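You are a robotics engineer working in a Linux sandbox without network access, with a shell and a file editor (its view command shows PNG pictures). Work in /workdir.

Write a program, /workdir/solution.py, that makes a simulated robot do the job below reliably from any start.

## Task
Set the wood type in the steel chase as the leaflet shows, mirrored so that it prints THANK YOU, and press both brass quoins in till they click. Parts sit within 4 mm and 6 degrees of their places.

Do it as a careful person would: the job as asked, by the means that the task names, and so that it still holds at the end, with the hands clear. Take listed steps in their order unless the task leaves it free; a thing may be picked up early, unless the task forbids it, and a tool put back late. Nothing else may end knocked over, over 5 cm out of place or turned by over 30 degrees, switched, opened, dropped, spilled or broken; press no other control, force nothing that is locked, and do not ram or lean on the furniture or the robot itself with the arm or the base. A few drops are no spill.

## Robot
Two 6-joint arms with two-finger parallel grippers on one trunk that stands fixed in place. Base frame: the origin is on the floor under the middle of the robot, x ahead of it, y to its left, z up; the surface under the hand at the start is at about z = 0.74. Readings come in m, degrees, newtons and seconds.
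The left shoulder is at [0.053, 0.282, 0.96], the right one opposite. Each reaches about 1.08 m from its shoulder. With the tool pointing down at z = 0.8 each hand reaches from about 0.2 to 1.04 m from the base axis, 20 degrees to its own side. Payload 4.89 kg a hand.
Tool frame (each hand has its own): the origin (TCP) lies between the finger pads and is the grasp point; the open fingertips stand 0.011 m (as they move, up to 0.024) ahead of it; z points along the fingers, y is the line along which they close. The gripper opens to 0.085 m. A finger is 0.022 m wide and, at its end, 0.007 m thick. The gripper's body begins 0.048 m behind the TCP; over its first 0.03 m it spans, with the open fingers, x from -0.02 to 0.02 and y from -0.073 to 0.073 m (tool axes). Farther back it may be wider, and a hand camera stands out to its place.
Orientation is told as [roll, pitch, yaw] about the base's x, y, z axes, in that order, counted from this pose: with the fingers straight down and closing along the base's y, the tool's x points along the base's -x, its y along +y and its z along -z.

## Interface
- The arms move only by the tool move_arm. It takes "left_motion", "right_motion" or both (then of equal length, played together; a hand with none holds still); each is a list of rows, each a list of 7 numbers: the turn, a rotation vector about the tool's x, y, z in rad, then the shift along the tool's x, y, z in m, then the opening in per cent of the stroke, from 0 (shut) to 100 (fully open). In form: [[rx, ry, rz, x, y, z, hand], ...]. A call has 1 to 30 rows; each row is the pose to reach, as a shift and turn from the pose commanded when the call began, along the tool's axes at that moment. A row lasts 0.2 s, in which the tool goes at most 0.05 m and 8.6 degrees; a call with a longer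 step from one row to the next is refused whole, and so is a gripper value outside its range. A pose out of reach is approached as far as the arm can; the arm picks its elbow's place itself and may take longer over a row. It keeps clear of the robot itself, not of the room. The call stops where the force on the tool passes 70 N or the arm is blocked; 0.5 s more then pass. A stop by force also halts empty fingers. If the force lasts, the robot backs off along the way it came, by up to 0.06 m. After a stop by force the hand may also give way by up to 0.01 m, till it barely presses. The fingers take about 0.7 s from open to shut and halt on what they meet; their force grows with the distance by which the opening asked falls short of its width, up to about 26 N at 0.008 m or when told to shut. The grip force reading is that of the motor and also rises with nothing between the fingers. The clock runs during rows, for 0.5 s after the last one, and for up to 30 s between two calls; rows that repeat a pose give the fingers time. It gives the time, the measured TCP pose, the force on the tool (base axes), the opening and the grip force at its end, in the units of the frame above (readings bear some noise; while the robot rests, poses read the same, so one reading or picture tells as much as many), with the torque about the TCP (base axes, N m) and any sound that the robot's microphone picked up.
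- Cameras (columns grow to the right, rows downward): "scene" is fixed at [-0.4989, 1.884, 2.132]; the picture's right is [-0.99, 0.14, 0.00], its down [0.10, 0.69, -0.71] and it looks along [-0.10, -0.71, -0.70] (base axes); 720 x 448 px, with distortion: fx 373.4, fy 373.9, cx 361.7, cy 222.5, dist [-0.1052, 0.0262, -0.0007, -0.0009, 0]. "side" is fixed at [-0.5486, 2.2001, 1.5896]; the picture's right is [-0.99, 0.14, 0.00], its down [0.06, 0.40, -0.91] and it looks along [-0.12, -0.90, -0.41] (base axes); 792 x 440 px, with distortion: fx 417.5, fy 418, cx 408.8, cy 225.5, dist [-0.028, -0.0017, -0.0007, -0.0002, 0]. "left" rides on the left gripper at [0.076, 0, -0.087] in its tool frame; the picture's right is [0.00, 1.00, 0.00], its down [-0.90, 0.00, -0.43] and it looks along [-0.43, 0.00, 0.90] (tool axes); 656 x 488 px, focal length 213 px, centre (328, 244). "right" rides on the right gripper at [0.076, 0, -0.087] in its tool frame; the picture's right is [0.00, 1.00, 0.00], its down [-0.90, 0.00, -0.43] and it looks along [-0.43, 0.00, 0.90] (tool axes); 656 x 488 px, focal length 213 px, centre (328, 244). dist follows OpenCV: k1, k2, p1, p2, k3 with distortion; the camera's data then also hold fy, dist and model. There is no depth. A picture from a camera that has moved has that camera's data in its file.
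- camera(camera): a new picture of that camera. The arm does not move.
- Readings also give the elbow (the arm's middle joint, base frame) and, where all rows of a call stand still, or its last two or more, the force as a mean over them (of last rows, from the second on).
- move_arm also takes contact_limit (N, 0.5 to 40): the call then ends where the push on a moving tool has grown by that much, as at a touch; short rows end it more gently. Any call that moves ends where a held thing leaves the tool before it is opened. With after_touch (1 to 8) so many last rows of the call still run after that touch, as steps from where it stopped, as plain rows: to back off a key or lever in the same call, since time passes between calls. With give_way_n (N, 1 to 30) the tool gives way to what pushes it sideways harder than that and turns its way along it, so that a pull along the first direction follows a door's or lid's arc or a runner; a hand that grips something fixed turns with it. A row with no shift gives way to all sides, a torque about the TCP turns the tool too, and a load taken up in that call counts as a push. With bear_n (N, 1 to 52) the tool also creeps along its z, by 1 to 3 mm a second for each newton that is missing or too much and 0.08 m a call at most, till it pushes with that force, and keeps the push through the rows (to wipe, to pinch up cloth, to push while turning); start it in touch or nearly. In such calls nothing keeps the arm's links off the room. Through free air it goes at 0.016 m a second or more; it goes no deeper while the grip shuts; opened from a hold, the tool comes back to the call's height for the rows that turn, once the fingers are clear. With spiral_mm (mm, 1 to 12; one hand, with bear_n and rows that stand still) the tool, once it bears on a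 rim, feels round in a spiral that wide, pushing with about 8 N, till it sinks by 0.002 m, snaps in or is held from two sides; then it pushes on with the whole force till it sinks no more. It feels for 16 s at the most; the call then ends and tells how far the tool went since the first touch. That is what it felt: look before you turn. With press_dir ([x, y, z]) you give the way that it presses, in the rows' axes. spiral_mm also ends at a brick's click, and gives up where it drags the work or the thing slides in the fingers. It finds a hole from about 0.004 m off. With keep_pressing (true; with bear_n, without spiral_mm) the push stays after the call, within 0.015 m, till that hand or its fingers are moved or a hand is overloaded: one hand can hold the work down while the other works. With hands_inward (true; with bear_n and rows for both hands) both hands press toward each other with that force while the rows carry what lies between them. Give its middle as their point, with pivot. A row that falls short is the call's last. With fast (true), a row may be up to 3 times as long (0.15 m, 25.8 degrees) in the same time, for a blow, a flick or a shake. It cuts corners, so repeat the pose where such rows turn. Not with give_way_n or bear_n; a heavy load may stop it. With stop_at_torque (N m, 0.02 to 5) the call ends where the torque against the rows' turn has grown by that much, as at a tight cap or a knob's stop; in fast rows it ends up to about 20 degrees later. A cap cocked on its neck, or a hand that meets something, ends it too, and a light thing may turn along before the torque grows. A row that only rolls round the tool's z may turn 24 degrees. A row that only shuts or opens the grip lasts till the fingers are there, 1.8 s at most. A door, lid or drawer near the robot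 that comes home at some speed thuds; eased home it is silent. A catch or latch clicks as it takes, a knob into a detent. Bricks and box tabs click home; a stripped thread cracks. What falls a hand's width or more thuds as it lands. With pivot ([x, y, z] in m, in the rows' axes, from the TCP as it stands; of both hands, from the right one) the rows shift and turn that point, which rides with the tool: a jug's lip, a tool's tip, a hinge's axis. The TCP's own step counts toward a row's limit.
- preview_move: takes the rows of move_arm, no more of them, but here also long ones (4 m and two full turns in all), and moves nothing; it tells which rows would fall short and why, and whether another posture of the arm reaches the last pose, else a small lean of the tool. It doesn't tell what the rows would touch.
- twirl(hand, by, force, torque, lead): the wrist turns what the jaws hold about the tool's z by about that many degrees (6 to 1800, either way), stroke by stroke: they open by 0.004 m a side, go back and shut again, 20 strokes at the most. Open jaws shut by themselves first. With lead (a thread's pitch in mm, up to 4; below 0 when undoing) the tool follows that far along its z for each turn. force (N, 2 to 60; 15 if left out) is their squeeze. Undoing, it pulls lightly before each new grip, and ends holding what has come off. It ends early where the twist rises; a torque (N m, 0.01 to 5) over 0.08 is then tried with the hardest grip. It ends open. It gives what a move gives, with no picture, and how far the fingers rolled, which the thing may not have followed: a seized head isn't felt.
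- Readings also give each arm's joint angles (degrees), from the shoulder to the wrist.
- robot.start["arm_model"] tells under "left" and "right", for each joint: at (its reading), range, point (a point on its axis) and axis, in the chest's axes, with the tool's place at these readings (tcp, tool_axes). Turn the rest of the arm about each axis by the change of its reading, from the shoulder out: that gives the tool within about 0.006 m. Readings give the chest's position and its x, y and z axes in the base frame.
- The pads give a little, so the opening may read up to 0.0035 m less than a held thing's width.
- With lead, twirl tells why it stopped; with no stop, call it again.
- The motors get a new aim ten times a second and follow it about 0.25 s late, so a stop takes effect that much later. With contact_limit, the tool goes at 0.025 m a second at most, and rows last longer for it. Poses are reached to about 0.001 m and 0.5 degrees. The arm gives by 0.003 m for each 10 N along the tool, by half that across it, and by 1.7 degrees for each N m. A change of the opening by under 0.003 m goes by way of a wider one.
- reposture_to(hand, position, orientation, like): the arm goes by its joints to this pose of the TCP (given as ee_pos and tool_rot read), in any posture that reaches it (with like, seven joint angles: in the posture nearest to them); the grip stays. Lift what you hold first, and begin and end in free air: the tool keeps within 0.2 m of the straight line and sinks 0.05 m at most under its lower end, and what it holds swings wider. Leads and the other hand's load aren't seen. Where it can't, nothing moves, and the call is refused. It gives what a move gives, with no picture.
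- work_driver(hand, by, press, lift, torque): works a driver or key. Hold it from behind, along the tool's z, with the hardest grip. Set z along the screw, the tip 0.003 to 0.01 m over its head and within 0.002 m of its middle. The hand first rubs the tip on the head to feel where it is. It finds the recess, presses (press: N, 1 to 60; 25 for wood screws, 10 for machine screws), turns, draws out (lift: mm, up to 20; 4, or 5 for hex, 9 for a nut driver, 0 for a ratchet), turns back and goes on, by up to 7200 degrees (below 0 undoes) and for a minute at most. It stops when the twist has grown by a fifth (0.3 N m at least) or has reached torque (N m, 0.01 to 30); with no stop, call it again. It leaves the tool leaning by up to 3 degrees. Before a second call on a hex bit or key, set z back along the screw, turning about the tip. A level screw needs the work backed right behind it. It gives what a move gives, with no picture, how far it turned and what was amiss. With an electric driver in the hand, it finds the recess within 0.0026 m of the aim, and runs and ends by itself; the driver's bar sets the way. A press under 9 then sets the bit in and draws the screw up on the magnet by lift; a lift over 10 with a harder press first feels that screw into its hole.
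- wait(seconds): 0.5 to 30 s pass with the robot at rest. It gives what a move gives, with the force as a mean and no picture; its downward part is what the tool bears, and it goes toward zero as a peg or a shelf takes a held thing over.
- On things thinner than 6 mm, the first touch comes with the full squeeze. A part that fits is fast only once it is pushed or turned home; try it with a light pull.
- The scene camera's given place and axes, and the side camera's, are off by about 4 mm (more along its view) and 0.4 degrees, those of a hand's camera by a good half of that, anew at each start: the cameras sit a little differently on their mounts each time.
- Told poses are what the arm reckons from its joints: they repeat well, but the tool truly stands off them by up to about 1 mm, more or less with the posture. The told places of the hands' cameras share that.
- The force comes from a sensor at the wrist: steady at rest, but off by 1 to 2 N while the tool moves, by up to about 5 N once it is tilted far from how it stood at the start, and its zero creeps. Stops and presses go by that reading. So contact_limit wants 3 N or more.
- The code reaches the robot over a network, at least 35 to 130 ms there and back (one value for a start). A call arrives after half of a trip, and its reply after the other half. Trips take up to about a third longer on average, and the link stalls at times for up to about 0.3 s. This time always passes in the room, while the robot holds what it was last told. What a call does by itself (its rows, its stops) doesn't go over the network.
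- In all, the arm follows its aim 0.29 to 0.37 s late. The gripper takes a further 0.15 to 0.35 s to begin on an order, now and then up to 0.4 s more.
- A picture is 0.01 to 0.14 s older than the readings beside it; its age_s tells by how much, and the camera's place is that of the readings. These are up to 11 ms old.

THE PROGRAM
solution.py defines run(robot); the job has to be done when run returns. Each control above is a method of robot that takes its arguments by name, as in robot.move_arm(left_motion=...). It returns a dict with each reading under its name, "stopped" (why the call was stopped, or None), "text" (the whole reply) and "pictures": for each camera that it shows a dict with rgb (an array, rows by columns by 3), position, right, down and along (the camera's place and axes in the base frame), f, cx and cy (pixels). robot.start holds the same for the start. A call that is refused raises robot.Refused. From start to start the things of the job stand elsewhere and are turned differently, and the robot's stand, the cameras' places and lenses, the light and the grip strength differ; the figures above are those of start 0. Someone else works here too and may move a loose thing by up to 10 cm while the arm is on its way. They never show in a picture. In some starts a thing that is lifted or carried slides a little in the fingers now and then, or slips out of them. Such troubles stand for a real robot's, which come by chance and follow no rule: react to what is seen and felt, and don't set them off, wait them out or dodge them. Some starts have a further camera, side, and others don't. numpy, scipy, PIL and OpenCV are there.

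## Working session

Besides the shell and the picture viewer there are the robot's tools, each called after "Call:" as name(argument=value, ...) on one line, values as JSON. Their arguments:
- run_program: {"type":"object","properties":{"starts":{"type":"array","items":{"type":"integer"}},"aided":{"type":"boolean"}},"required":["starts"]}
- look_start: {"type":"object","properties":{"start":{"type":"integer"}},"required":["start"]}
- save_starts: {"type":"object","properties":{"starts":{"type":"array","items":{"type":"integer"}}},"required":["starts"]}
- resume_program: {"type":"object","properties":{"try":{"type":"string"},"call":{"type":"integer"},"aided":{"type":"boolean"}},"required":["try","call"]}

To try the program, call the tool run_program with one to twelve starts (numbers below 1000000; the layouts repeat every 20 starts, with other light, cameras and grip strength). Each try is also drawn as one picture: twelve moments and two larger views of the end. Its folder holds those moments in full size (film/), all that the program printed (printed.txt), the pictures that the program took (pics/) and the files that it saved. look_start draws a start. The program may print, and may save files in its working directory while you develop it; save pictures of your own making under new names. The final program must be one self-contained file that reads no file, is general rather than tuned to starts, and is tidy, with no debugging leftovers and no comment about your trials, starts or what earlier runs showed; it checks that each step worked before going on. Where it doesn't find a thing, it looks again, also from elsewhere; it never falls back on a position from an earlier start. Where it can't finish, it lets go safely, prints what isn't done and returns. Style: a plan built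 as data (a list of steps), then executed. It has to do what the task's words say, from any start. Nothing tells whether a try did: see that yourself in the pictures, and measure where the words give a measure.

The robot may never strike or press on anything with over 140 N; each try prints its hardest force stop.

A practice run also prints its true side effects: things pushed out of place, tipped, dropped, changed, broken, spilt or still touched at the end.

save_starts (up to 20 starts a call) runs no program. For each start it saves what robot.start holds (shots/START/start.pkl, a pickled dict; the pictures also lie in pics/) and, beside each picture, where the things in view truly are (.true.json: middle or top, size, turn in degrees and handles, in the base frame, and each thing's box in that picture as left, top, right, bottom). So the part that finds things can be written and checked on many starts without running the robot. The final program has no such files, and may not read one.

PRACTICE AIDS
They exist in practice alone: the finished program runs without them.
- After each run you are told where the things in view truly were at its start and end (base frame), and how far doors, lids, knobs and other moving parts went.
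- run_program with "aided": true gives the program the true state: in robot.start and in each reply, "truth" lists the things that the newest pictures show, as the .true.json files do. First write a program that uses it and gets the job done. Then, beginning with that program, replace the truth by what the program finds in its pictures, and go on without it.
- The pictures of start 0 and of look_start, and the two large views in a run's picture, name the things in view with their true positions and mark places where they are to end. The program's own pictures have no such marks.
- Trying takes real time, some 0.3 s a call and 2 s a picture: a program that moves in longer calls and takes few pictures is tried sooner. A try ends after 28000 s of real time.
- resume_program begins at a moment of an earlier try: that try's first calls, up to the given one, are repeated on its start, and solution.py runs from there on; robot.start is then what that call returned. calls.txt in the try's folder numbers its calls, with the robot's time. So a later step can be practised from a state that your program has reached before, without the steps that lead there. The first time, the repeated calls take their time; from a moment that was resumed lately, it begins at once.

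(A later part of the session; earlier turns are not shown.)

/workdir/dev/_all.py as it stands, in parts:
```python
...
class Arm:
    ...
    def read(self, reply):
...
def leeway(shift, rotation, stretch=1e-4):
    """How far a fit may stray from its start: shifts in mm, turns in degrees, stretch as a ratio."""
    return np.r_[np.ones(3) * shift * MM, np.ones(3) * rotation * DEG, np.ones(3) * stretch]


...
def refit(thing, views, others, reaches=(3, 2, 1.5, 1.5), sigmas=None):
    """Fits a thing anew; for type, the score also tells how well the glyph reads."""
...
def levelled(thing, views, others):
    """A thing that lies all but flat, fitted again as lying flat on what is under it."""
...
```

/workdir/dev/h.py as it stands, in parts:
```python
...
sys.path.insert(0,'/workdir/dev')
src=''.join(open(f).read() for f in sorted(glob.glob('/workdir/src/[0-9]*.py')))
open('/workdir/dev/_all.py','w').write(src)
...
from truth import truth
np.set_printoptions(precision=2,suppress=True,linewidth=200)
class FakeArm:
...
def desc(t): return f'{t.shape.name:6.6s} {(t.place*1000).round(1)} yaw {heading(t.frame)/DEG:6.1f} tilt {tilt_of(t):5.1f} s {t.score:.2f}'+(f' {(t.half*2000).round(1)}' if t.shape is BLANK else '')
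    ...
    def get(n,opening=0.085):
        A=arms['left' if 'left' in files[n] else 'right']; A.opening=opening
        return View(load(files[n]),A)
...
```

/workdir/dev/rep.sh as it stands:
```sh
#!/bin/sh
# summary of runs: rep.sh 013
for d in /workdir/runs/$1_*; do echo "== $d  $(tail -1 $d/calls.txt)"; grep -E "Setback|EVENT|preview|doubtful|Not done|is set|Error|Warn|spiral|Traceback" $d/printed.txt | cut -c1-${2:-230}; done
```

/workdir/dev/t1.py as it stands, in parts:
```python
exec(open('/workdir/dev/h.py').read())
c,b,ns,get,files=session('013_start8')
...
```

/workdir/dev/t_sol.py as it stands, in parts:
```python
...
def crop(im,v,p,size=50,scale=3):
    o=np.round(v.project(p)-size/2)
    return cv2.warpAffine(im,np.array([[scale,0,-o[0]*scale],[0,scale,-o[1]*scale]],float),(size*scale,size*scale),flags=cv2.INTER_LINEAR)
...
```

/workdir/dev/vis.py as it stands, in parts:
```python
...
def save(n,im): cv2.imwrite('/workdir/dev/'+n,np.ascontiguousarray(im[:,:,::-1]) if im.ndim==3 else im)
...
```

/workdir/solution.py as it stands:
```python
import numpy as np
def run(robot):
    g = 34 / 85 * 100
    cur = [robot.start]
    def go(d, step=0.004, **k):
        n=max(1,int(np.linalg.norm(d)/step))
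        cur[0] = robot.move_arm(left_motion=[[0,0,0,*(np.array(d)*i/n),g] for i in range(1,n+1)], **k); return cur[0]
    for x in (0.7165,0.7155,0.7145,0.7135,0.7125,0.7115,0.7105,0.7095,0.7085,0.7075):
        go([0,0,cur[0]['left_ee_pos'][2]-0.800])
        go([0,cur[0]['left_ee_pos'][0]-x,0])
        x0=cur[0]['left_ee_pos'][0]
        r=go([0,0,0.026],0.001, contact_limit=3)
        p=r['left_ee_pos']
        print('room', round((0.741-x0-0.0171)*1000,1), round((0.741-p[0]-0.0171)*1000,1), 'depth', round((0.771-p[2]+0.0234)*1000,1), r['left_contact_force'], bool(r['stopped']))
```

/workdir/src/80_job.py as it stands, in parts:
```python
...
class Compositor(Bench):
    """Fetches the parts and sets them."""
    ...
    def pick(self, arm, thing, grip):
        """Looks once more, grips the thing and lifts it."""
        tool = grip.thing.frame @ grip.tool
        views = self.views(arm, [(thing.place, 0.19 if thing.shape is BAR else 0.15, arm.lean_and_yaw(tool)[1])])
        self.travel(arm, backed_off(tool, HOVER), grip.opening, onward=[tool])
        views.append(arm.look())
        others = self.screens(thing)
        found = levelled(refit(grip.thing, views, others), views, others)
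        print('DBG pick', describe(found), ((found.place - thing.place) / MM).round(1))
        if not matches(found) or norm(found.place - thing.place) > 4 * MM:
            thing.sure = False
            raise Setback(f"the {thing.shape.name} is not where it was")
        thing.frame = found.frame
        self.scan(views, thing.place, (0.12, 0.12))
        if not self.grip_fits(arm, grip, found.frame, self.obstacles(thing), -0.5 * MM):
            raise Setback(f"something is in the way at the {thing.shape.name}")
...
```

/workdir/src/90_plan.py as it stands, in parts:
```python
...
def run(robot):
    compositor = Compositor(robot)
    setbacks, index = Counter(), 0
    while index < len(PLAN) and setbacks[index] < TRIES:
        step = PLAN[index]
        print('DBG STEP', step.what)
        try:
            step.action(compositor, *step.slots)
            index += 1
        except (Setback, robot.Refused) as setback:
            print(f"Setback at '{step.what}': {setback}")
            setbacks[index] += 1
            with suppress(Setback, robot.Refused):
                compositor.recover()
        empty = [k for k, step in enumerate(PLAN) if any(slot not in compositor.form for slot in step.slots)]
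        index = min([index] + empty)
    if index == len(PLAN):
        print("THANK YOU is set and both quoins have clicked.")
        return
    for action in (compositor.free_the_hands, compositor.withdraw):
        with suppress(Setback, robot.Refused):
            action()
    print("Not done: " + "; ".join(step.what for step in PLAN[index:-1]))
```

```bash
cd /workdir && cat > src/11_debug.py <<'EOF'


import builtins
np.set_printoptions(suppress=True, precision=3, linewidth=200)
NOW = [0, 0]


def print(*a, **k):
    with open('dbg.txt', 'a') as f:
        builtins.print(*(('[%d %.0f]' % tuple(NOW),) if a and k.get('end') is None else ()), *a, **k, file=f)
    if a and not str(a[0]).startswith('DBG'):
        builtins.print(*[str(x)[:150] for x in a], **k)


def describe(t):
    axis = np.abs(t.frame[2, :3]).argmax()
    return (f'{t.shape.name:6.6s} {(t.place * 1000).round(1)} yaw {np.degrees(np.arctan2(t.frame[1, 1 if axis == 0 else 0], t.frame[0, 1 if axis == 0 else 0])):6.1f} '
            f'up {t.frame[2, :3].round(2)} s {t.score:.2f} {t.sure}')


class Counted:
    def __init__(self, robot):
        self.robot, self.start, self.Refused = robot, robot.start, robot.Refused

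    def __getattr__(self, name):
        def call(**k):
            NOW[0] += 1
            reply = getattr(self.robot, name)(**k)
            NOW[1] = reply.get('t', NOW[1])
            return reply
        return call
EOF
python - <<'EOF'
def sub(path, old, new, count=1):
    s=open(path).read()
    assert old in s, (path, old)
    open(path,'w').write(s.replace(old,new,count))
s=open('src/90_plan.py').read()
a=s.index('np.set_printoptions'); b=s.index('Step = ')
s=s[:a]+s[b:]
s=s.replace("    compositor = Compositor(robot)\n","    robot = Counted(robot)  # DBG\n    compositor = Compositor(robot)\n")
open('src/90_plan.py','w').write(s)
sub('src/80_job.py',"found = levelled(refit(grip.thing, views, others), views, others)","found = levelled(refit(grip.thing, views, others, sigmas=leeway((4, 4, 0.3), (2, 2, 4))), views, others)")
sub('dev/h.py',"sorted(glob.glob('/workdir/src/[0-9]*.py')))","sorted(glob.glob('/workdir/src/[0-9]*.py')) if 'debug' not in f)+'\\ndef describe(t): return desc(t)\\n'")
EOF
sed -i 's#\$d/printed.txt#$d/dbg.txt#' dev/rep.sh; sh build.sh
```

```text
(no output)
```

Call:
run_program(starts=[0,8,2,6,3,9])

```text
start 0: the program ran to its end; ended at 648 s after 580 calls; force stops 0; side effects: none; picture: runs/016_start0/film.png
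truly, at the start (base frame, m): spacing bar middle [0.704, -0.001, 0.758], turned 103.0 degrees; letter t block middle [0.62, -0.225, 0.761], turned -5.0 degrees; letter h block middle [0.434, -0.056, 0.752], turned 8.0 degrees; letter a block middle [0.526, 0.249, 0.761], turned 50.0 degrees; letter n block middle [0.574, -0.183, 0.761], turned -50.0 degrees; letter k block middle [0.41, -0.151, 0.752], turned -115.0 degrees; flower type block middle [0.341, 0.019, 0.752], turned 91.0 degrees; letter y block middle [0.635, 0.068, 0.761], turned 116.0 degrees; letter o block middle [0.673, 0.247, 0.761], turned 122.0 degrees; letter u block middle [0.719, 0.118, 0.761], turned 124.0 degrees; brass quoin middle [0.54, 0.084, 0.759], turned 92.0 degrees; brass quoin middle [0.565, -0.334, 0.759], turned 76.0 degrees; letter l block middle [0.579, 0.175, 0.761], turned -85.0 degrees; letter e block middle [0.659, -0.275, 0.761], turned 86.0 degrees; greeting leaflet middle [0.879, -0.099, 0.873], turned -88.0 degrees; greeting work board middle [0.599, -0.05, 0.755], turned -90.0 degrees
truly, at the end (base frame, m): spacing bar middle [0.541, -0.05, 0.763], turned -90.0 degrees; letter t block middle [0.567, -0.108, 0.766], turned -90.0 degrees; letter h block middle [0.567, -0.084, 0.766], turned -90.0 degrees; letter a block middle [0.567, -0.058, 0.766], turned -90.0 degrees; letter n block middle [0.567, -0.033, 0.766], turned -90.0 degrees; letter k block middle [0.567, -0.01, 0.766], turned -91.0 degrees; flower type block middle [0.514, -0.007, 0.766], turned 89.0 degrees; letter y block middle [0.514, -0.085, 0.766], turned -90.0 degrees; letter o block middle [0.514, -0.057, 0.766], turned 89.0 degrees; letter u block middle [0.514, -0.031, 0.766], turned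 -91.0 degrees; flower type block middle [0.513, -0.108, 0.766], turned -90.0 degrees; brass quoin middle [0.567, 0.011, 0.765], turned -91.0 degrees; brass quoin middle [0.514, 0.011, 0.765], turned 90.0 degrees; letter l block middle [0.579, 0.175, 0.761], turned -85.0 degrees; letter e block middle [0.659, -0.275, 0.761], turned 86.0 degrees
THANK YOU is set and both quoins have clicked.

start 8: the program ran to its end; ended at 2055 s after 1728 calls; force stops 0; side effects: none; picture: runs/016_start8/film.png
truly, at the start (base frame, m): spacing bar middle [0.697, 0.005, 0.758], turned -87.0 degrees; letter t block middle [0.591, -0.327, 0.751], turned -35.0 degrees; letter h block middle [0.653, -0.135, 0.761], turned 176.0 degrees; letter a block middle [0.549, -0.123, 0.761], turned 30.0 degrees; letter n block middle [0.367, -0.015, 0.752], turned -49.0 degrees; letter k block middle [0.514, 0.371, 0.752], turned -6.0 degrees; flower type block middle [0.463, -0.281, 0.761], turned 37.0 degrees; letter y block middle [0.63, 0.368, 0.752], turned -118.0 degrees; letter o block middle [0.636, 0.26, 0.761], turned -56.0 degrees; letter u block middle [0.717, 0.145, 0.761], turned -148.0 degrees; flower type block middle [0.438, -0.177, 0.757], turned -123.0 degrees; brass quoin middle [0.41, 0.053, 0.75], turned -1.0 degrees; brass quoin middle [0.699, -0.105, 0.759], turned 108.0 degrees; letter e block middle [0.659, -0.225, 0.761], turned 86.0 degrees; letter l block middle [0.579, 0.225, 0.761], turned -85.0 degrees; steel chase middle [0.539, 0.0, 0.756], turned -90.0 degrees
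truly, at the end (base frame, m): spacing bar middle [0.539, 0.0, 0.763], turned 90.0 degrees; letter t block middle [0.589, -0.35, 0.751], turned -90.0 degrees; letter h block middle [0.653, -0.135, 0.761], turned 176.0 degrees; letter a block middle [0.549, -0.123, 0.761], turned 30.0 degrees; letter n block middle [0.367, -0.015, 0.752], turned -49.0 degrees; letter k block middle [0.514, 0.371, 0.752], turned -6.0 degrees; flower type block middle [0.463, -0.281, 0.761], turned 37.0 degrees; letter y block middle [0.63, 0.368, 0.752], turned -118.0 degrees; letter o block middle [0.636, 0.26, 0.761], turned -56.0 degrees; letter u block middle [0.717, 0.145, 0.761], turned -148.0 degrees; flower type block middle [0.438, -0.177, 0.757], turned -123.0 degrees; brass quoin middle [0.41, 0.053, 0.75], turned -1.0 degrees; brass quoin middle [0.699, -0.105, 0.759], turned 108.0 degrees; letter l block middle [0.579, 0.225, 0.761], turned -85.0 degrees; letter e block middle [0.659, -0.225, 0.761], turned 86.0 degrees
Setback at 'set the T': no loose T is to be seen
Setback at 'set the T': the T will not stand upright
Setback at 'set the T': the T will not stand upright
Setback at 'set the T': the T will not stand upright
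Setback at 'set the T': the T will not stand upright
Setback at 'set the T': the T will not stand upright
Not done: set the T; set the H; set the A; set the N; set the K; set the flower; set the Y; set the O; set the U; set the flower; proofread the type;

start 2: the program ran to its end; ended at 745 s after 693 calls; force stops 0; side effects: none; picture: runs/016_start2/film.png
truly, at the start (base frame, m): spacing bar middle [0.6, 0.304, 0.757], turned 19.0 degrees; letter t block middle [0.586, -0.218, 0.761], turned 130.0 degrees; letter h block middle [0.723, -0.125, 0.761], turned 104.0 degrees; letter a block middle [0.7, -0.014, 0.761], turned 90.0 degrees; letter n block middle [0.479, 0.187, 0.761], turned 98.0 degrees; letter k block middle [0.661, 0.098, 0.761], turned -28.0 degrees; flower type block middle [0.37, -0.014, 0.752], turned -72.0 degrees; letter y block middle [0.629, 0.18, 0.761], turned -9.0 degrees; letter o block middle [0.432, -0.119, 0.756], turned -101.0 degrees; letter u block middle [0.6, -0.313, 0.756], turned -9.0 degrees; flower type block middle [0.383, -0.154, 0.752], turned -136.0 degrees; brass quoin middle [0.714, 0.29, 0.759], turned 146.0 degrees; brass quoin middle [0.437, -0.307, 0.75], turned 13.0 degrees; letter e block middle [0.659, -0.225, 0.761], turned 86.0 degrees; letter l block middle [0.579, 0.225, 0.761], turned -85.0 degrees; steel chase middle [0.539, 0.0, 0.756], turned -90.0 degrees
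truly, at the end (base frame, m): spacing bar middle [0.539, 0.0, 0.763], turned -90.0 degrees; letter t block middle [0.565, -0.058, 0.766], turned -90.0 degrees; letter h block middle [0.565, -0.034, 0.766], turned -90.0 degrees; letter a block middle [0.565, -0.009, 0.766], turned -90.0 degrees; letter n block middle [0.565, 0.016, 0.766], turned 90.0 degrees; letter k block middle [0.565, 0.04, 0.766], turned -90.0 degrees; flower type block middle [0.512, 0.042, 0.766], turned -90.0 degrees; letter y block middle [0.512, -0.035, 0.766], turned -90.0 degrees; letter o block middle [0.512, -0.007, 0.766], turned -90.0 degrees; letter u block middle [0.512, 0.019, 0.766], turned -89.0 degrees; flower type block middle [0.512, -0.059, 0.766], turned -90.0 degrees; brass quoin middle [0.512, 0.061, 0.765], turned -90.0 degrees; brass quoin middle [0.565, 0.061, 0.765], turned 90.0 degrees; letter l block middle [0.579, 0.225, 0.761], turned -85.0 degrees; letter e block middle [0.659, -0.225, 0.761], turned 86.0 degrees
Setback at 'put in the far quoin': the part slipped out of the fingers
THANK YOU is set and both quoins have clicked.

start 6: the program ran to its end; ended at 749 s after 627 calls; force stops 0; side effects: none; picture: runs/016_start6/film.png
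truly, at the start (base frame, m): spacing bar middle [0.505, 0.228, 0.758], turned 82.0 degrees; letter t block middle [0.391, -0.255, 0.752], turned 94.0 degrees; letter h block middle [0.475, -0.292, 0.761], turned 142.0 degrees; letter a block middle [0.418, -0.008, 0.753], turned 28.0 degrees; letter n block middle [0.368, 0.133, 0.752], turned -71.0 degrees; letter k block middle [0.696, 0.287, 0.761], turned -81.0 degrees; flower type block middle [0.625, -0.022, 0.761], turned -94.0 degrees; letter y block middle [0.721, 0.237, 0.761], turned -4.0 degrees; letter o block middle [0.659, -0.101, 0.761], turned -9.0 degrees; letter u block middle [0.388, 0.006, 0.752], turned -87.0 degrees; flower type block middle [0.523, -0.143, 0.761], turned 134.0 degrees; brass quoin middle [0.64, 0.02, 0.759], turned -179.0 degrees; brass quoin middle [0.55, -0.279, 0.759], turned -51.0 degrees; letter l block middle [0.579, 0.225, 0.761], turned -85.0 degrees; letter e block middle [0.659, -0.225, 0.761], turned 86.0 degrees; steel chase middle [0.539, 0.0, 0.756], turned -90.0 degrees
truly, at the end (base frame, m): spacing bar middle [0.54, 0.0, 0.763], turned -90.0 degrees; letter t block middle [0.566, -0.058, 0.766], turned -90.0 degrees; letter h block middle [0.566, -0.035, 0.766], turned -90.0 degrees; letter a block middle [0.566, -0.009, 0.766], turned -90.0 degrees; letter n block middle [0.566, 0.016, 0.766], turned -90.0 degrees; letter k block middle [0.566, 0.039, 0.766], turned -90.0 degrees; flower type block middle [0.513, 0.042, 0.766], turned 90.0 degrees; letter y block middle [0.513, -0.035, 0.766], turned -91.0 degrees; letter o block middle [0.513, -0.007, 0.766], turned 90.0 degrees; letter u block middle [0.513, 0.019, 0.766], turned -90.0 degrees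; flower type block middle [0.513, -0.059, 0.766], turned 90.0 degrees; brass quoin middle [0.513, 0.061, 0.765], turned -89.0 degrees; brass quoin middle [0.566, 0.061, 0.765], turned 90.0 degrees; letter l block middle [0.579, 0.225, 0.761], turned -85.0 degrees; letter e block middle [0.659, -0.225, 0.761], turned 86.0 degrees
THANK YOU is set and both quoins have clicked.

start 3: the program ran to its end; ended at 656 s after 572 calls; force stops 0; side effects: none; picture: runs/016_start3/film.png
truly, at the start (base frame, m): spacing bar middle [0.697, 0.005, 0.758], turned -87.0 degrees; letter t block middle [0.539, -0.19, 0.761], turned -158.0 degrees; letter h block middle [0.374, -0.188, 0.752], turned -97.0 degrees; letter a block middle [0.675, 0.283, 0.761], turned -84.0 degrees; letter n block middle [0.637, 0.01, 0.761], turned 81.0 degrees; letter k block middle [0.541, 0.18, 0.761], turned 107.0 degrees; flower type block middle [0.525, -0.315, 0.756], turned 22.0 degrees; letter y block middle [0.585, 0.267, 0.761], turned -8.0 degrees; letter o block middle [0.398, -0.036, 0.752], turned 79.0 degrees; letter u block middle [0.602, -0.177, 0.761], turned -50.0 degrees; flower type block middle [0.631, 0.175, 0.761], turned -147.0 degrees; brass quoin middle [0.35, 0.032, 0.75], turned -114.0 degrees; brass quoin middle [0.651, -0.1, 0.759], turned -44.0 degrees; letter l block middle [0.579, 0.225, 0.761], turned -85.0 degrees; steel chase middle [0.539, 0.0, 0.756], turned -90.0 degrees; greeting work board middle [0.599, 0.0, 0.755], turned -90.0 degrees
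truly, at the end (base frame, m): spacing bar middle [0.539, -0.001, 0.763], turned 90.0 degrees; letter t block middle [0.566, -0.059, 0.766], turned -90.0 degrees; letter h block middle [0.566, -0.035, 0.766], turned -90.0 degrees; letter a block middle [0.566, -0.009, 0.766], turned -90.0 degrees; letter n block middle [0.566, 0.016, 0.766], turned 89.0 degrees; letter k block middle [0.566, 0.04, 0.766], turned -90.0 degrees; flower type block middle [0.512, -0.059, 0.766], turned 90.0 degrees; letter y block middle [0.512, -0.035, 0.766], turned -90.0 degrees; letter o block middle [0.513, -0.008, 0.766], turned 90.0 degrees; letter u block middle [0.512, 0.018, 0.766], turned -90.0 degrees; flower type block middle [0.513, 0.04, 0.766], turned -90.0 degrees; brass quoin middle [0.513, 0.06, 0.765], turned -90.0 degrees; brass quoin middle [0.566, 0.06, 0.765], turned 90.0 degrees; letter l block middle [0.579, 0.225, 0.761], turned -85.0 degrees; letter e block middle [0.659, -0.225, 0.761], turned 86.0 degrees
THANK YOU is set and both quoins have clicked.

start 9: the program ran to its end; ended at 869 s after 776 calls; force stops 0; side effects: none; picture: runs/016_start9/film.png
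truly, at the start (base frame, m): spacing bar middle [0.711, 0.022, 0.758], turned -96.0 degrees; letter t block middle [0.427, -0.165, 0.751], turned -168.0 degrees; letter h block middle [0.509, -0.331, 0.752], turned 71.0 degrees; letter a block middle [0.674, 0.218, 0.761], turned -114.0 degrees; letter n block middle [0.669, 0.294, 0.761], turned 74.0 degrees; letter k block middle [0.598, 0.293, 0.761], turned 41.0 degrees; flower type block middle [0.636, -0.293, 0.761], turned 94.0 degrees; letter y block middle [0.531, 0.314, 0.756], turned -74.0 degrees; letter o block middle [0.334, 0.138, 0.752], turned -4.0 degrees; letter u block middle [0.578, -0.312, 0.757], turned 56.0 degrees; flower type block middle [0.699, -0.145, 0.761], turned -18.0 degrees; brass quoin middle [0.467, 0.141, 0.759], turned -18.0 degrees; brass quoin middle [0.594, -0.137, 0.759], turned 85.0 degrees; letter l block middle [0.579, 0.225, 0.761], turned -85.0 degrees; steel chase middle [0.539, 0.0, 0.756], turned -90.0 degrees; greeting work board middle [0.599, 0.0, 0.755], turned -90.0 degrees
truly, at the end (base frame, m): spacing bar middle [0.539, 0.0, 0.763], turned 90.0 degrees; letter t block middle [0.565, -0.058, 0.766], turned -90.0 degrees; letter h block middle [0.565, -0.034, 0.766], turned -90.0 degrees; letter a block middle [0.565, -0.009, 0.766], turned -90.0 degrees; letter n block middle [0.565, 0.016, 0.766], turned 90.0 degrees; letter k block middle [0.565, 0.04, 0.766], turned -90.0 degrees; flower type block middle [0.512, -0.059, 0.766], turned -90.0 degrees; letter y block middle [0.513, -0.035, 0.766], turned -90.0 degrees; letter o block middle [0.512, -0.008, 0.766], turned -90.0 degrees; letter u block middle [0.512, 0.019, 0.766], turned -90.0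 degrees; flower type block middle [0.513, 0.042, 0.766], turned -90.0 degrees; brass quoin middle [0.565, 0.061, 0.765], turned -90.0 degrees; brass quoin middle [0.513, 0.061, 0.765], turned 90.0 degrees; letter l block middle [0.579, 0.225, 0.761], turned -85.0 degrees; letter e block middle [0.659, -0.225, 0.761], turned 86.0 degrees
THANK YOU is set and both quoins have clicked.
```

View /workdir/runs/016_start0/film.png

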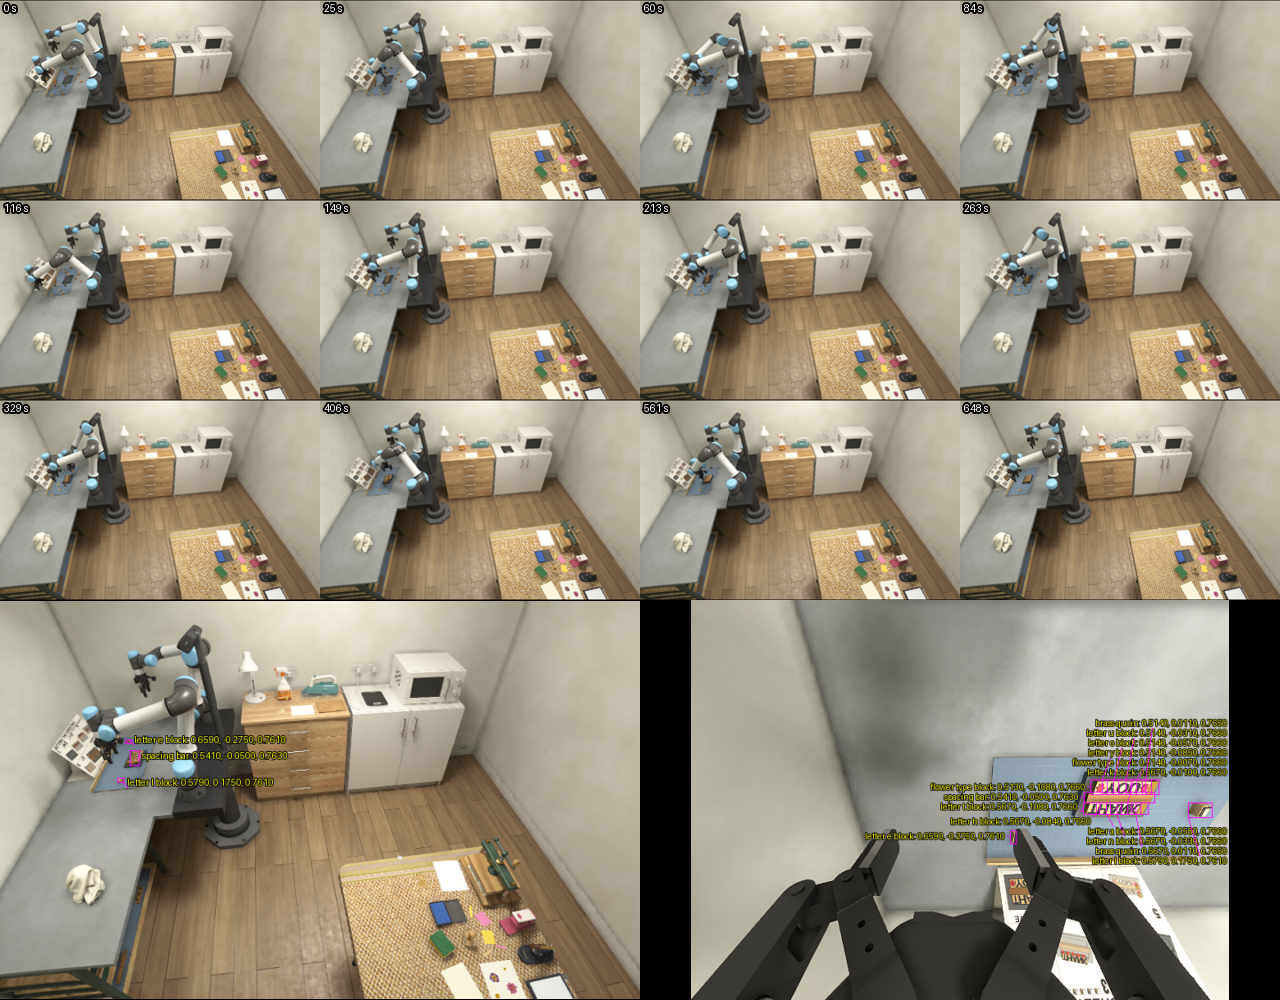

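```bash
cd /workdir; dev/rep.sh 016 220 | uniq | head -70; grep -E "touch|press " runs/016_start[0269]/dbg.txt | grep -v STEP | cut -c1-150
```

```text
== /workdir/runs/016_start0  580 647.8 s move_arm
[517 565] DBG EVENT left [0.567 0.012 0.8  ] 0.0 t: 565.4 | heard: snap | stopped in row 8 (left hand): the force on the tool changed by as much as was asked; the commanded pose now lies on the row's line, as far along a
[567 629] DBG EVENT right [0.516 0.013 0.799] 0.0 t: 628.8 | heard: snap | stopped in row 7 (right hand): the force on the tool changed by as much as was asked; the commanded pose now lies on the row's line, as far along
[580 648] THANK YOU is set and both quoins have clicked.
== /workdir/runs/016_start2  693 744.8 s move_arm
[508 548] DBG EVENT left [0.602 0.126 0.825] 0.0 t: 547.7 | stopped in row 9 (left hand): the held thing left the tool; the commanded pose is now the measured one
[508 548] Setback at 'put in the far quoin': the part slipped out of the fingers
[575 631] DBG EVENT right [0.564 0.062 0.799] 0.0 t: 630.7 | heard: snap | stopped in row 7 (right hand): the force on the tool changed by as much as was asked; the commanded pose now lies on the row's line, as far along
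[680 726] DBG EVENT left [0.511 0.062 0.799] 0.0 t: 726.2 | heard: snap | stopped in row 7 (left hand): the force on the tool changed by as much as was asked; the commanded pose now lies on the row's line, as far along a
[693 745] THANK YOU is set and both quoins have clicked.
== /workdir/runs/016_start3  572 655.7 s move_arm
[512 576] DBG EVENT right [0.565 0.061 0.799] 0.0 t: 576.4 | heard: snap | stopped in row 7 (right hand): the force on the tool changed by as much as was asked; the commanded pose now lies on the row's line, as far along
[559 637] DBG EVENT left [0.512 0.061 0.8  ] 0.0 t: 636.6 | heard: snap | stopped in row 7 (left hand): the force on the tool changed by as much as was asked; the commanded pose now lies on the row's line, as far along a
[572 656] THANK YOU is set and both quoins have clicked.
== /workdir/runs/016_start6  627 748.8 s move_arm
[262 298] DBG preview [[0.574, 0.012, 0.819, 0.381], [0.007, -1.0, 0.01, -0.081], [0.819, 0.0, -0.574, 0.765], [0.0, 0.0, 0.0, 1.0]] right hand would fall short: row 11 (row 11: the arm would meet the robot's body; short
[560 658] DBG EVENT right [0.567 0.061 0.8  ] 0.0 t: 658.5 | heard: snap | stopped in row 7 (right hand): the force on the tool changed by as much as was asked; the commanded pose now lies on the row's line, as far along
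[614 730] DBG EVENT left [0.514 0.062 0.799] 0.0 t: 729.7 | heard: snap | stopped in row 7 (left hand): the force on the tool changed by as much as was asked; the commanded pose now lies on the row's line, as far along a
[627 749] THANK YOU is set and both quoins have clicked.
== /workdir/runs/016_start8  1728 2054.6 s move_arm
[314 346] Setback at 'set the T': no loose T is to be seen
[622 702] Setback at 'set the T': the T will not stand upright
[868 1004] Setback at 'set the T': the T will not stand upright
[1222 1433] Setback at 'set the T': the T will not stand upright
[1472 1739] Setback at 'set the T': the T will not stand upright
[1723 2049] Setback at 'set the T': the T will not stand upright
[1728 2055] Not done: set the T; set the H; set the A; set the N; set the K; set the flower; set the Y; set the O; set the U; set the flower; proofread the type; put in the far quoin; press the far quoin; put in the near
== /workdir/runs/016_start9  776 868.9 s move_arm
[270 297] DBG preview [[0.561, 0.212, 0.801, 0.383], [0.122, -0.977, 0.174, -0.089], [0.819, -0.0, -0.574, 0.766], [0.0, 0.0, 0.0, 1.0]] right hand would fall short: row 10, 11 (row 10: the arm would meet the robot's bod
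[657 746] DBG EVENT left [0.565 0.063 0.798] 0.0 t: 745.8 | heard: snap | stopped in row 9 (left hand): the force on the tool changed by as much as was asked; the commanded pose now lies on the row's line, as far along a
[763 850] DBG EVENT right [0.514 0.063 0.799] 0.0 t: 850.2 | heard: snap | stopped in row 8 (right hand): the force on the tool changed by as much as was asked; the commanded pose now lies on the row's line, as far along
[776 869] THANK YOU is set and both quoins have clicked.
runs/016_start0/dbg.txt:[517 565] DBG touch 0.7753 t: 565.4 | heard: snap | stopped in row 8 (left hand): the force on the tool changed by as much as 
runs/016_start0/dbg.txt:[518 568] DBG press 12 0.7752 t: 567.7 [-2.   1.4 11.4]
runs/016_start0/dbg.txt:[567 629] DBG touch 0.7749 t: 628.8 | heard: snap | stopped in row 7 (right hand): the force on the tool changed by as much as
runs/016_start0/dbg.txt:[568 631] DBG press 12 0.7748 t: 631.1 [-2.7 -1.6 11.9]
runs/016_start2/dbg.txt:[575 631] DBG touch 0.7752 t: 630.7 | heard: snap | stopped in row 7 (right hand): the force on the tool changed by as much as
runs/016_start2/dbg.txt:[576 633] DBG press 12 0.7751 t: 633.0 [-2.  -2.  11.1]
runs/016_start2/dbg.txt:[680 726] DBG touch 0.7752 t: 726.2 | heard: snap | stopped in row 7 (left hand): the force on the tool changed by as much as 
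runs/016_start2/dbg.txt:[681 728] DBG press 12 0.7751 t: 728.5 [-2.   1.4 11. ]
runs/016_start6/dbg.txt:[560 658] DBG touch 0.7754 t: 658.5 | heard: snap | stopped in row 7 (right hand): the force on the tool changed by as much as
runs/016_start6/dbg.txt:[561 661] DBG press 12 0.7754 t: 660.9 [-1.3 -1.9 11.6]
runs/016_start6/dbg.txt:[614 730] DBG touch 0.7751 t: 729.7 | heard: snap | stopped in row 7 (left hand): the force on the tool changed by as much as 
runs/016_start6/dbg.txt:[615 732] DBG press 12 0.775 t: 732.0 [-1.8  0.9 10.4]
runs/016_start9/dbg.txt:[657 746] DBG touch 0.7736 t: 745.8 | heard: snap | stopped in row 9 (left hand): the force on the tool changed by as much as 
runs/016_start9/dbg.txt:[658 748] DBG press 12 0.7736 t: 748.1 [-1.2  2.3 10.2]
runs/016_start9/dbg.txt:[763 850] DBG touch 0.7752 t: 850.2 | heard: snap | stopped in row 8 (right hand): the force on the tool changed by as much as
runs/016_start9/dbg.txt:[764 852] DBG press 12 0.7751 t: 852.5 [-2.5 -1.6 11.5]
```

```bash
cd /workdir && ls -la --time-style=full-iso runs/016_start*/film.png runs/016_start*/solution.py | cut -c30-; grep -E "floor" runs/016_start*/dbg.txt | cut -c1-90; grep -v -E "DBG (chase|held|found [^Tu]|preview)" runs/016_start8/dbg.txt | cut -c1-330 | sed -n 10,34p; python - <<'EOF'
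from PIL import Image
import glob,os
fs=sorted(glob.glob('runs/016_start0/pics/*t.png'),key=lambda f:int(os.path.basename(f).split('_')[0]))
a=Image.open(fs[-2]).crop((178,90,478,290)).rotate(180).resize((750,500),Image.BICUBIC)
b=Image.open('runs/011_start8/pics/'+sorted(os.listdir('runs/011_start8/pics'),key=lambda f:(int(f.split('_')[0]),f))[-1]).crop((150,110,400,277)).rotate(180).resize((750,500),Image.BICUBIC)
im=Image.new('RGB',(1500,500)); im.paste(a,(0,0)); im.paste(b,(750,0)); im.save('dev/tmp.png')
EOF
```

```text
920 1970-01-01 00:00:00.000000000 +0000 runs/016_start0/film.png
455 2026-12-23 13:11:23.841241294 +0000 runs/016_start0/solution.py
160 1970-01-01 00:00:00.000000000 +0000 runs/016_start2/film.png
455 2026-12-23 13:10:38.179938100 +0000 runs/016_start2/solution.py
980 1970-01-01 00:00:00.000000000 +0000 runs/016_start3/film.png
455 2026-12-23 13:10:38.030903259 +0000 runs/016_start3/solution.py
242 1970-01-01 00:00:00.000000000 +0000 runs/016_start6/film.png
455 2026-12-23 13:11:21.698734787 +0000 runs/016_start6/solution.py
116 1970-01-01 00:00:00.000000000 +0000 runs/016_start8/film.png
455 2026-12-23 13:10:37.007489457 +0000 runs/016_start8/solution.py
884 1970-01-01 00:00:00.000000000 +0000 runs/016_start9/film.png
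455 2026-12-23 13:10:36.616033162 +0000 runs/016_start9/solution.py
runs/016_start0/dbg.txt:[37 37] DBG floor left 0.001116780755299418 t: 37.0
runs/016_start0/dbg.txt:[72 76] DBG floor right -0.0004832192447005168 t: 76.2
runs/016_start2/dbg.txt:[37 36] DBG floor left 0.0003167807552993951 t: 35.5
runs/016_start2/dbg.txt:[72 73] DBG floor right 0.0003167807552993951 t: 73.3
runs/016_start3/dbg.txt:[37 37] DBG floor left 0.0003167807552993951 t: 37.0
runs/016_start3/dbg.txt:[72 78] DBG floor right 1.678075529942813e-05 t: 78.5
runs/016_start6/dbg.txt:[37 37] DBG floor left 0.0003167807552993951 t: 37.4
runs/016_start6/dbg.txt:[72 78] DBG floor right -8.321924470056086e-05 t: 77.7
runs/016_start8/dbg.txt:[37 38] DBG floor left 0.0003167807552993951 t: 37.8
runs/016_start8/dbg.txt:[72 75] DBG floor right 0.0003167807552993951 t: 74.9
runs/016_start9/dbg.txt:[37 38] DBG floor left -0.0005832192447006168 t: 37.9
runs/016_start9/dbg.txt:[72 77] DBG floor right 0.0003167807552993951 t: 77.2
[128 132] DBG bar foot -0.009837347404844569 t: 132.5 | stopped in row 9 (left hand): the force on the tool changed by as much as was asked; the commanded pose now lies on the row's line, as far along as the tool got
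DBG form bar [-0.1  0.2  0. ] 0.93 0.93; 
[134 137] DBG STEP set the T
[314 346] Setback at 'set the T': no loose T is to be seen
[318 353] DBG STEP set the T
[374 389] DBG found unread [ 591.2 -324.9  751. ] yaw    2.0 up [-0. -0.  1.] s 0.72 False
[392 419] DBG found T      [ 591.1 -324.6  751. ] yaw -177.9 up [ 1.  0. -0.] s 0.76 True
[392 419] DBG plan T      [ 591.1 -324.6  751. ] yaw -177.9 up [ 1.  0. -0.] s 0.76 True right [[0.0, 0.0, -1.0, 0.021], [-0.0, 1.0, 0.0, 0.0], [1.0, 0.0, 0.0, 0.002], [0.0, 0.0, 0.0, 1.0]] 0.042000022222565575 [[0.0, -1.0, 0.0, 0.589], [0.0, 0.0, -1.0, -0.349], [1.0, 0.0, 0.0, 0.751], [0.0, 0.0, 0.0, 1.0]]
[398 424] DBG pick T      [ 590.9 -324.8  751. ] yaw -178.2 up [ 1. -0. -0.] s 0.85 True [-0.2 -0.2  0.1]
[402 430] DBG closed 0.03 0.03000002222256558 [-0.4 -0.3  0. ] [-0.9 -0.4  0.3]
[423 457] DBG found T      [ 589.  -348.6  750.9] yaw -179.4 up [ 1. -0. -0.] s 0.74 True
[423 457] DBG plan T      [ 589.  -348.6  750.9] yaw -179.4 up [ 1. -0. -0.] s 0.74 True right [[0.0, 0.0, -1.0, 0.021], [1.0, 0.0, 0.0, 0.0], [0.0, -1.0, 0.0, 0.002], [0.0, 0.0, 0.0, 1.0]] 0.035000009970170345 [[0.0, -1.0, 0.0, 0.589], [0.0, 0.0, -1.0, -0.349], [1.0, 0.0, 0.0, 0.751], [0.0, 0.0, 0.0, 1.0]]
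[429 465] DBG pick T      [ 589.  -348.5  751. ] yaw -179.9 up [1. 0. 0.] s 0.82 True [-0.   0.1  0.1]
[434 471] DBG closed 0.023 0.02300000997017035 [ 0.   0.9 -0.4] [-0.4  0.3  0.7]
[455 496] DBG found T      [ 589.6 -348.   750.9] yaw  179.1 up [ 1. -0. -0.] s 0.77 True
[455 496] DBG plan T      [ 589.6 -348.   750.9] yaw  179.1 up [ 1. -0. -0.] s 0.77 True right [[0.0, 0.0, -1.0, 0.021], [1.0, 0.0, 0.0, 0.0], [0.0, -1.0, 0.0, 0.002], [0.0, 0.0, 0.0, 1.0]] 0.035000020847757246 [[0.0, -1.0, 0.0, 0.589], [0.0, 0.0, -1.0, -0.349], [1.0, 0.0, 0.0, 0.751], [0.0, 0.0, 0.0, 1.0]]
[461 504] DBG pick T      [ 589.5 -348.1  751. ] yaw  178.8 up [ 1. -0. -0.] s 0.83 True [-0.1 -0.1  0.1]
[466 510] DBG closed 0.023 0.023000020847757242 [ 0.3  0.5 -0.1] [-0.6  0.1  0.9]
[487 535] DBG found T      [ 589.3 -348.3  750.9] yaw  179.6 up [ 1.  0. -0.] s 0.76 True
[487 535] DBG plan T      [ 589.3 -348.3  750.9] yaw  179.6 up [ 1.  0. -0.] s 0.76 True right [[0.0, 0.0, -1.0, 0.021], [1.0, 0.0, 0.0, 0.0], [0.0, -1.0, 0.0, 0.002], [0.0, 0.0, 0.0, 1.0]] 0.03500000458983818 [[0.0, -1.0, 0.0, 0.589], [0.0, 0.0, -1.0, -0.349], [1.0, 0.0, 0.0, 0.751], [0.0, 0.0, 0.0, 1.0]]
[493 542] DBG pick T      [ 589.1 -348.3  751. ] yaw  179.4 up [ 1. -0. -0.] s 0.85 True [-0.2 -0.   0.1]
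[497 548] DBG closed 0.023 0.023000004589838176 [-0.3  0.5  0.1] [-0.7  0.1  1.1]
[518 573] DBG found T      [ 589.6 -348.4  750.9] yaw -180.0 up [ 1.  0. -0.] s 0.76 True
[518 573] DBG plan T      [ 589.6 -348.4  750.9] yaw -180.0 up [ 1.  0. -0.] s 0.76 True right [[0.0, 0.0, -1.0, 0.021], [1.0, 0.0, 0.0, 0.0], [0.0, -1.0, 0.0, 0.002], [0.0, 0.0, 0.0, 1.0]] 0.03499999053783285 [[0.0, -1.0, 0.0, 0.589], [0.0, 0.0, -1.0, -0.349], [1.0, 0.0, 0.0, 0.751], [0.0, 0.0, 0.0, 1.0]]
[524 580] DBG pick T      [ 589.6 -348.1  751. ] yaw  179.9 up [ 1. -0. -0.] s 0.90 True [0.  0.3 0.1]
```

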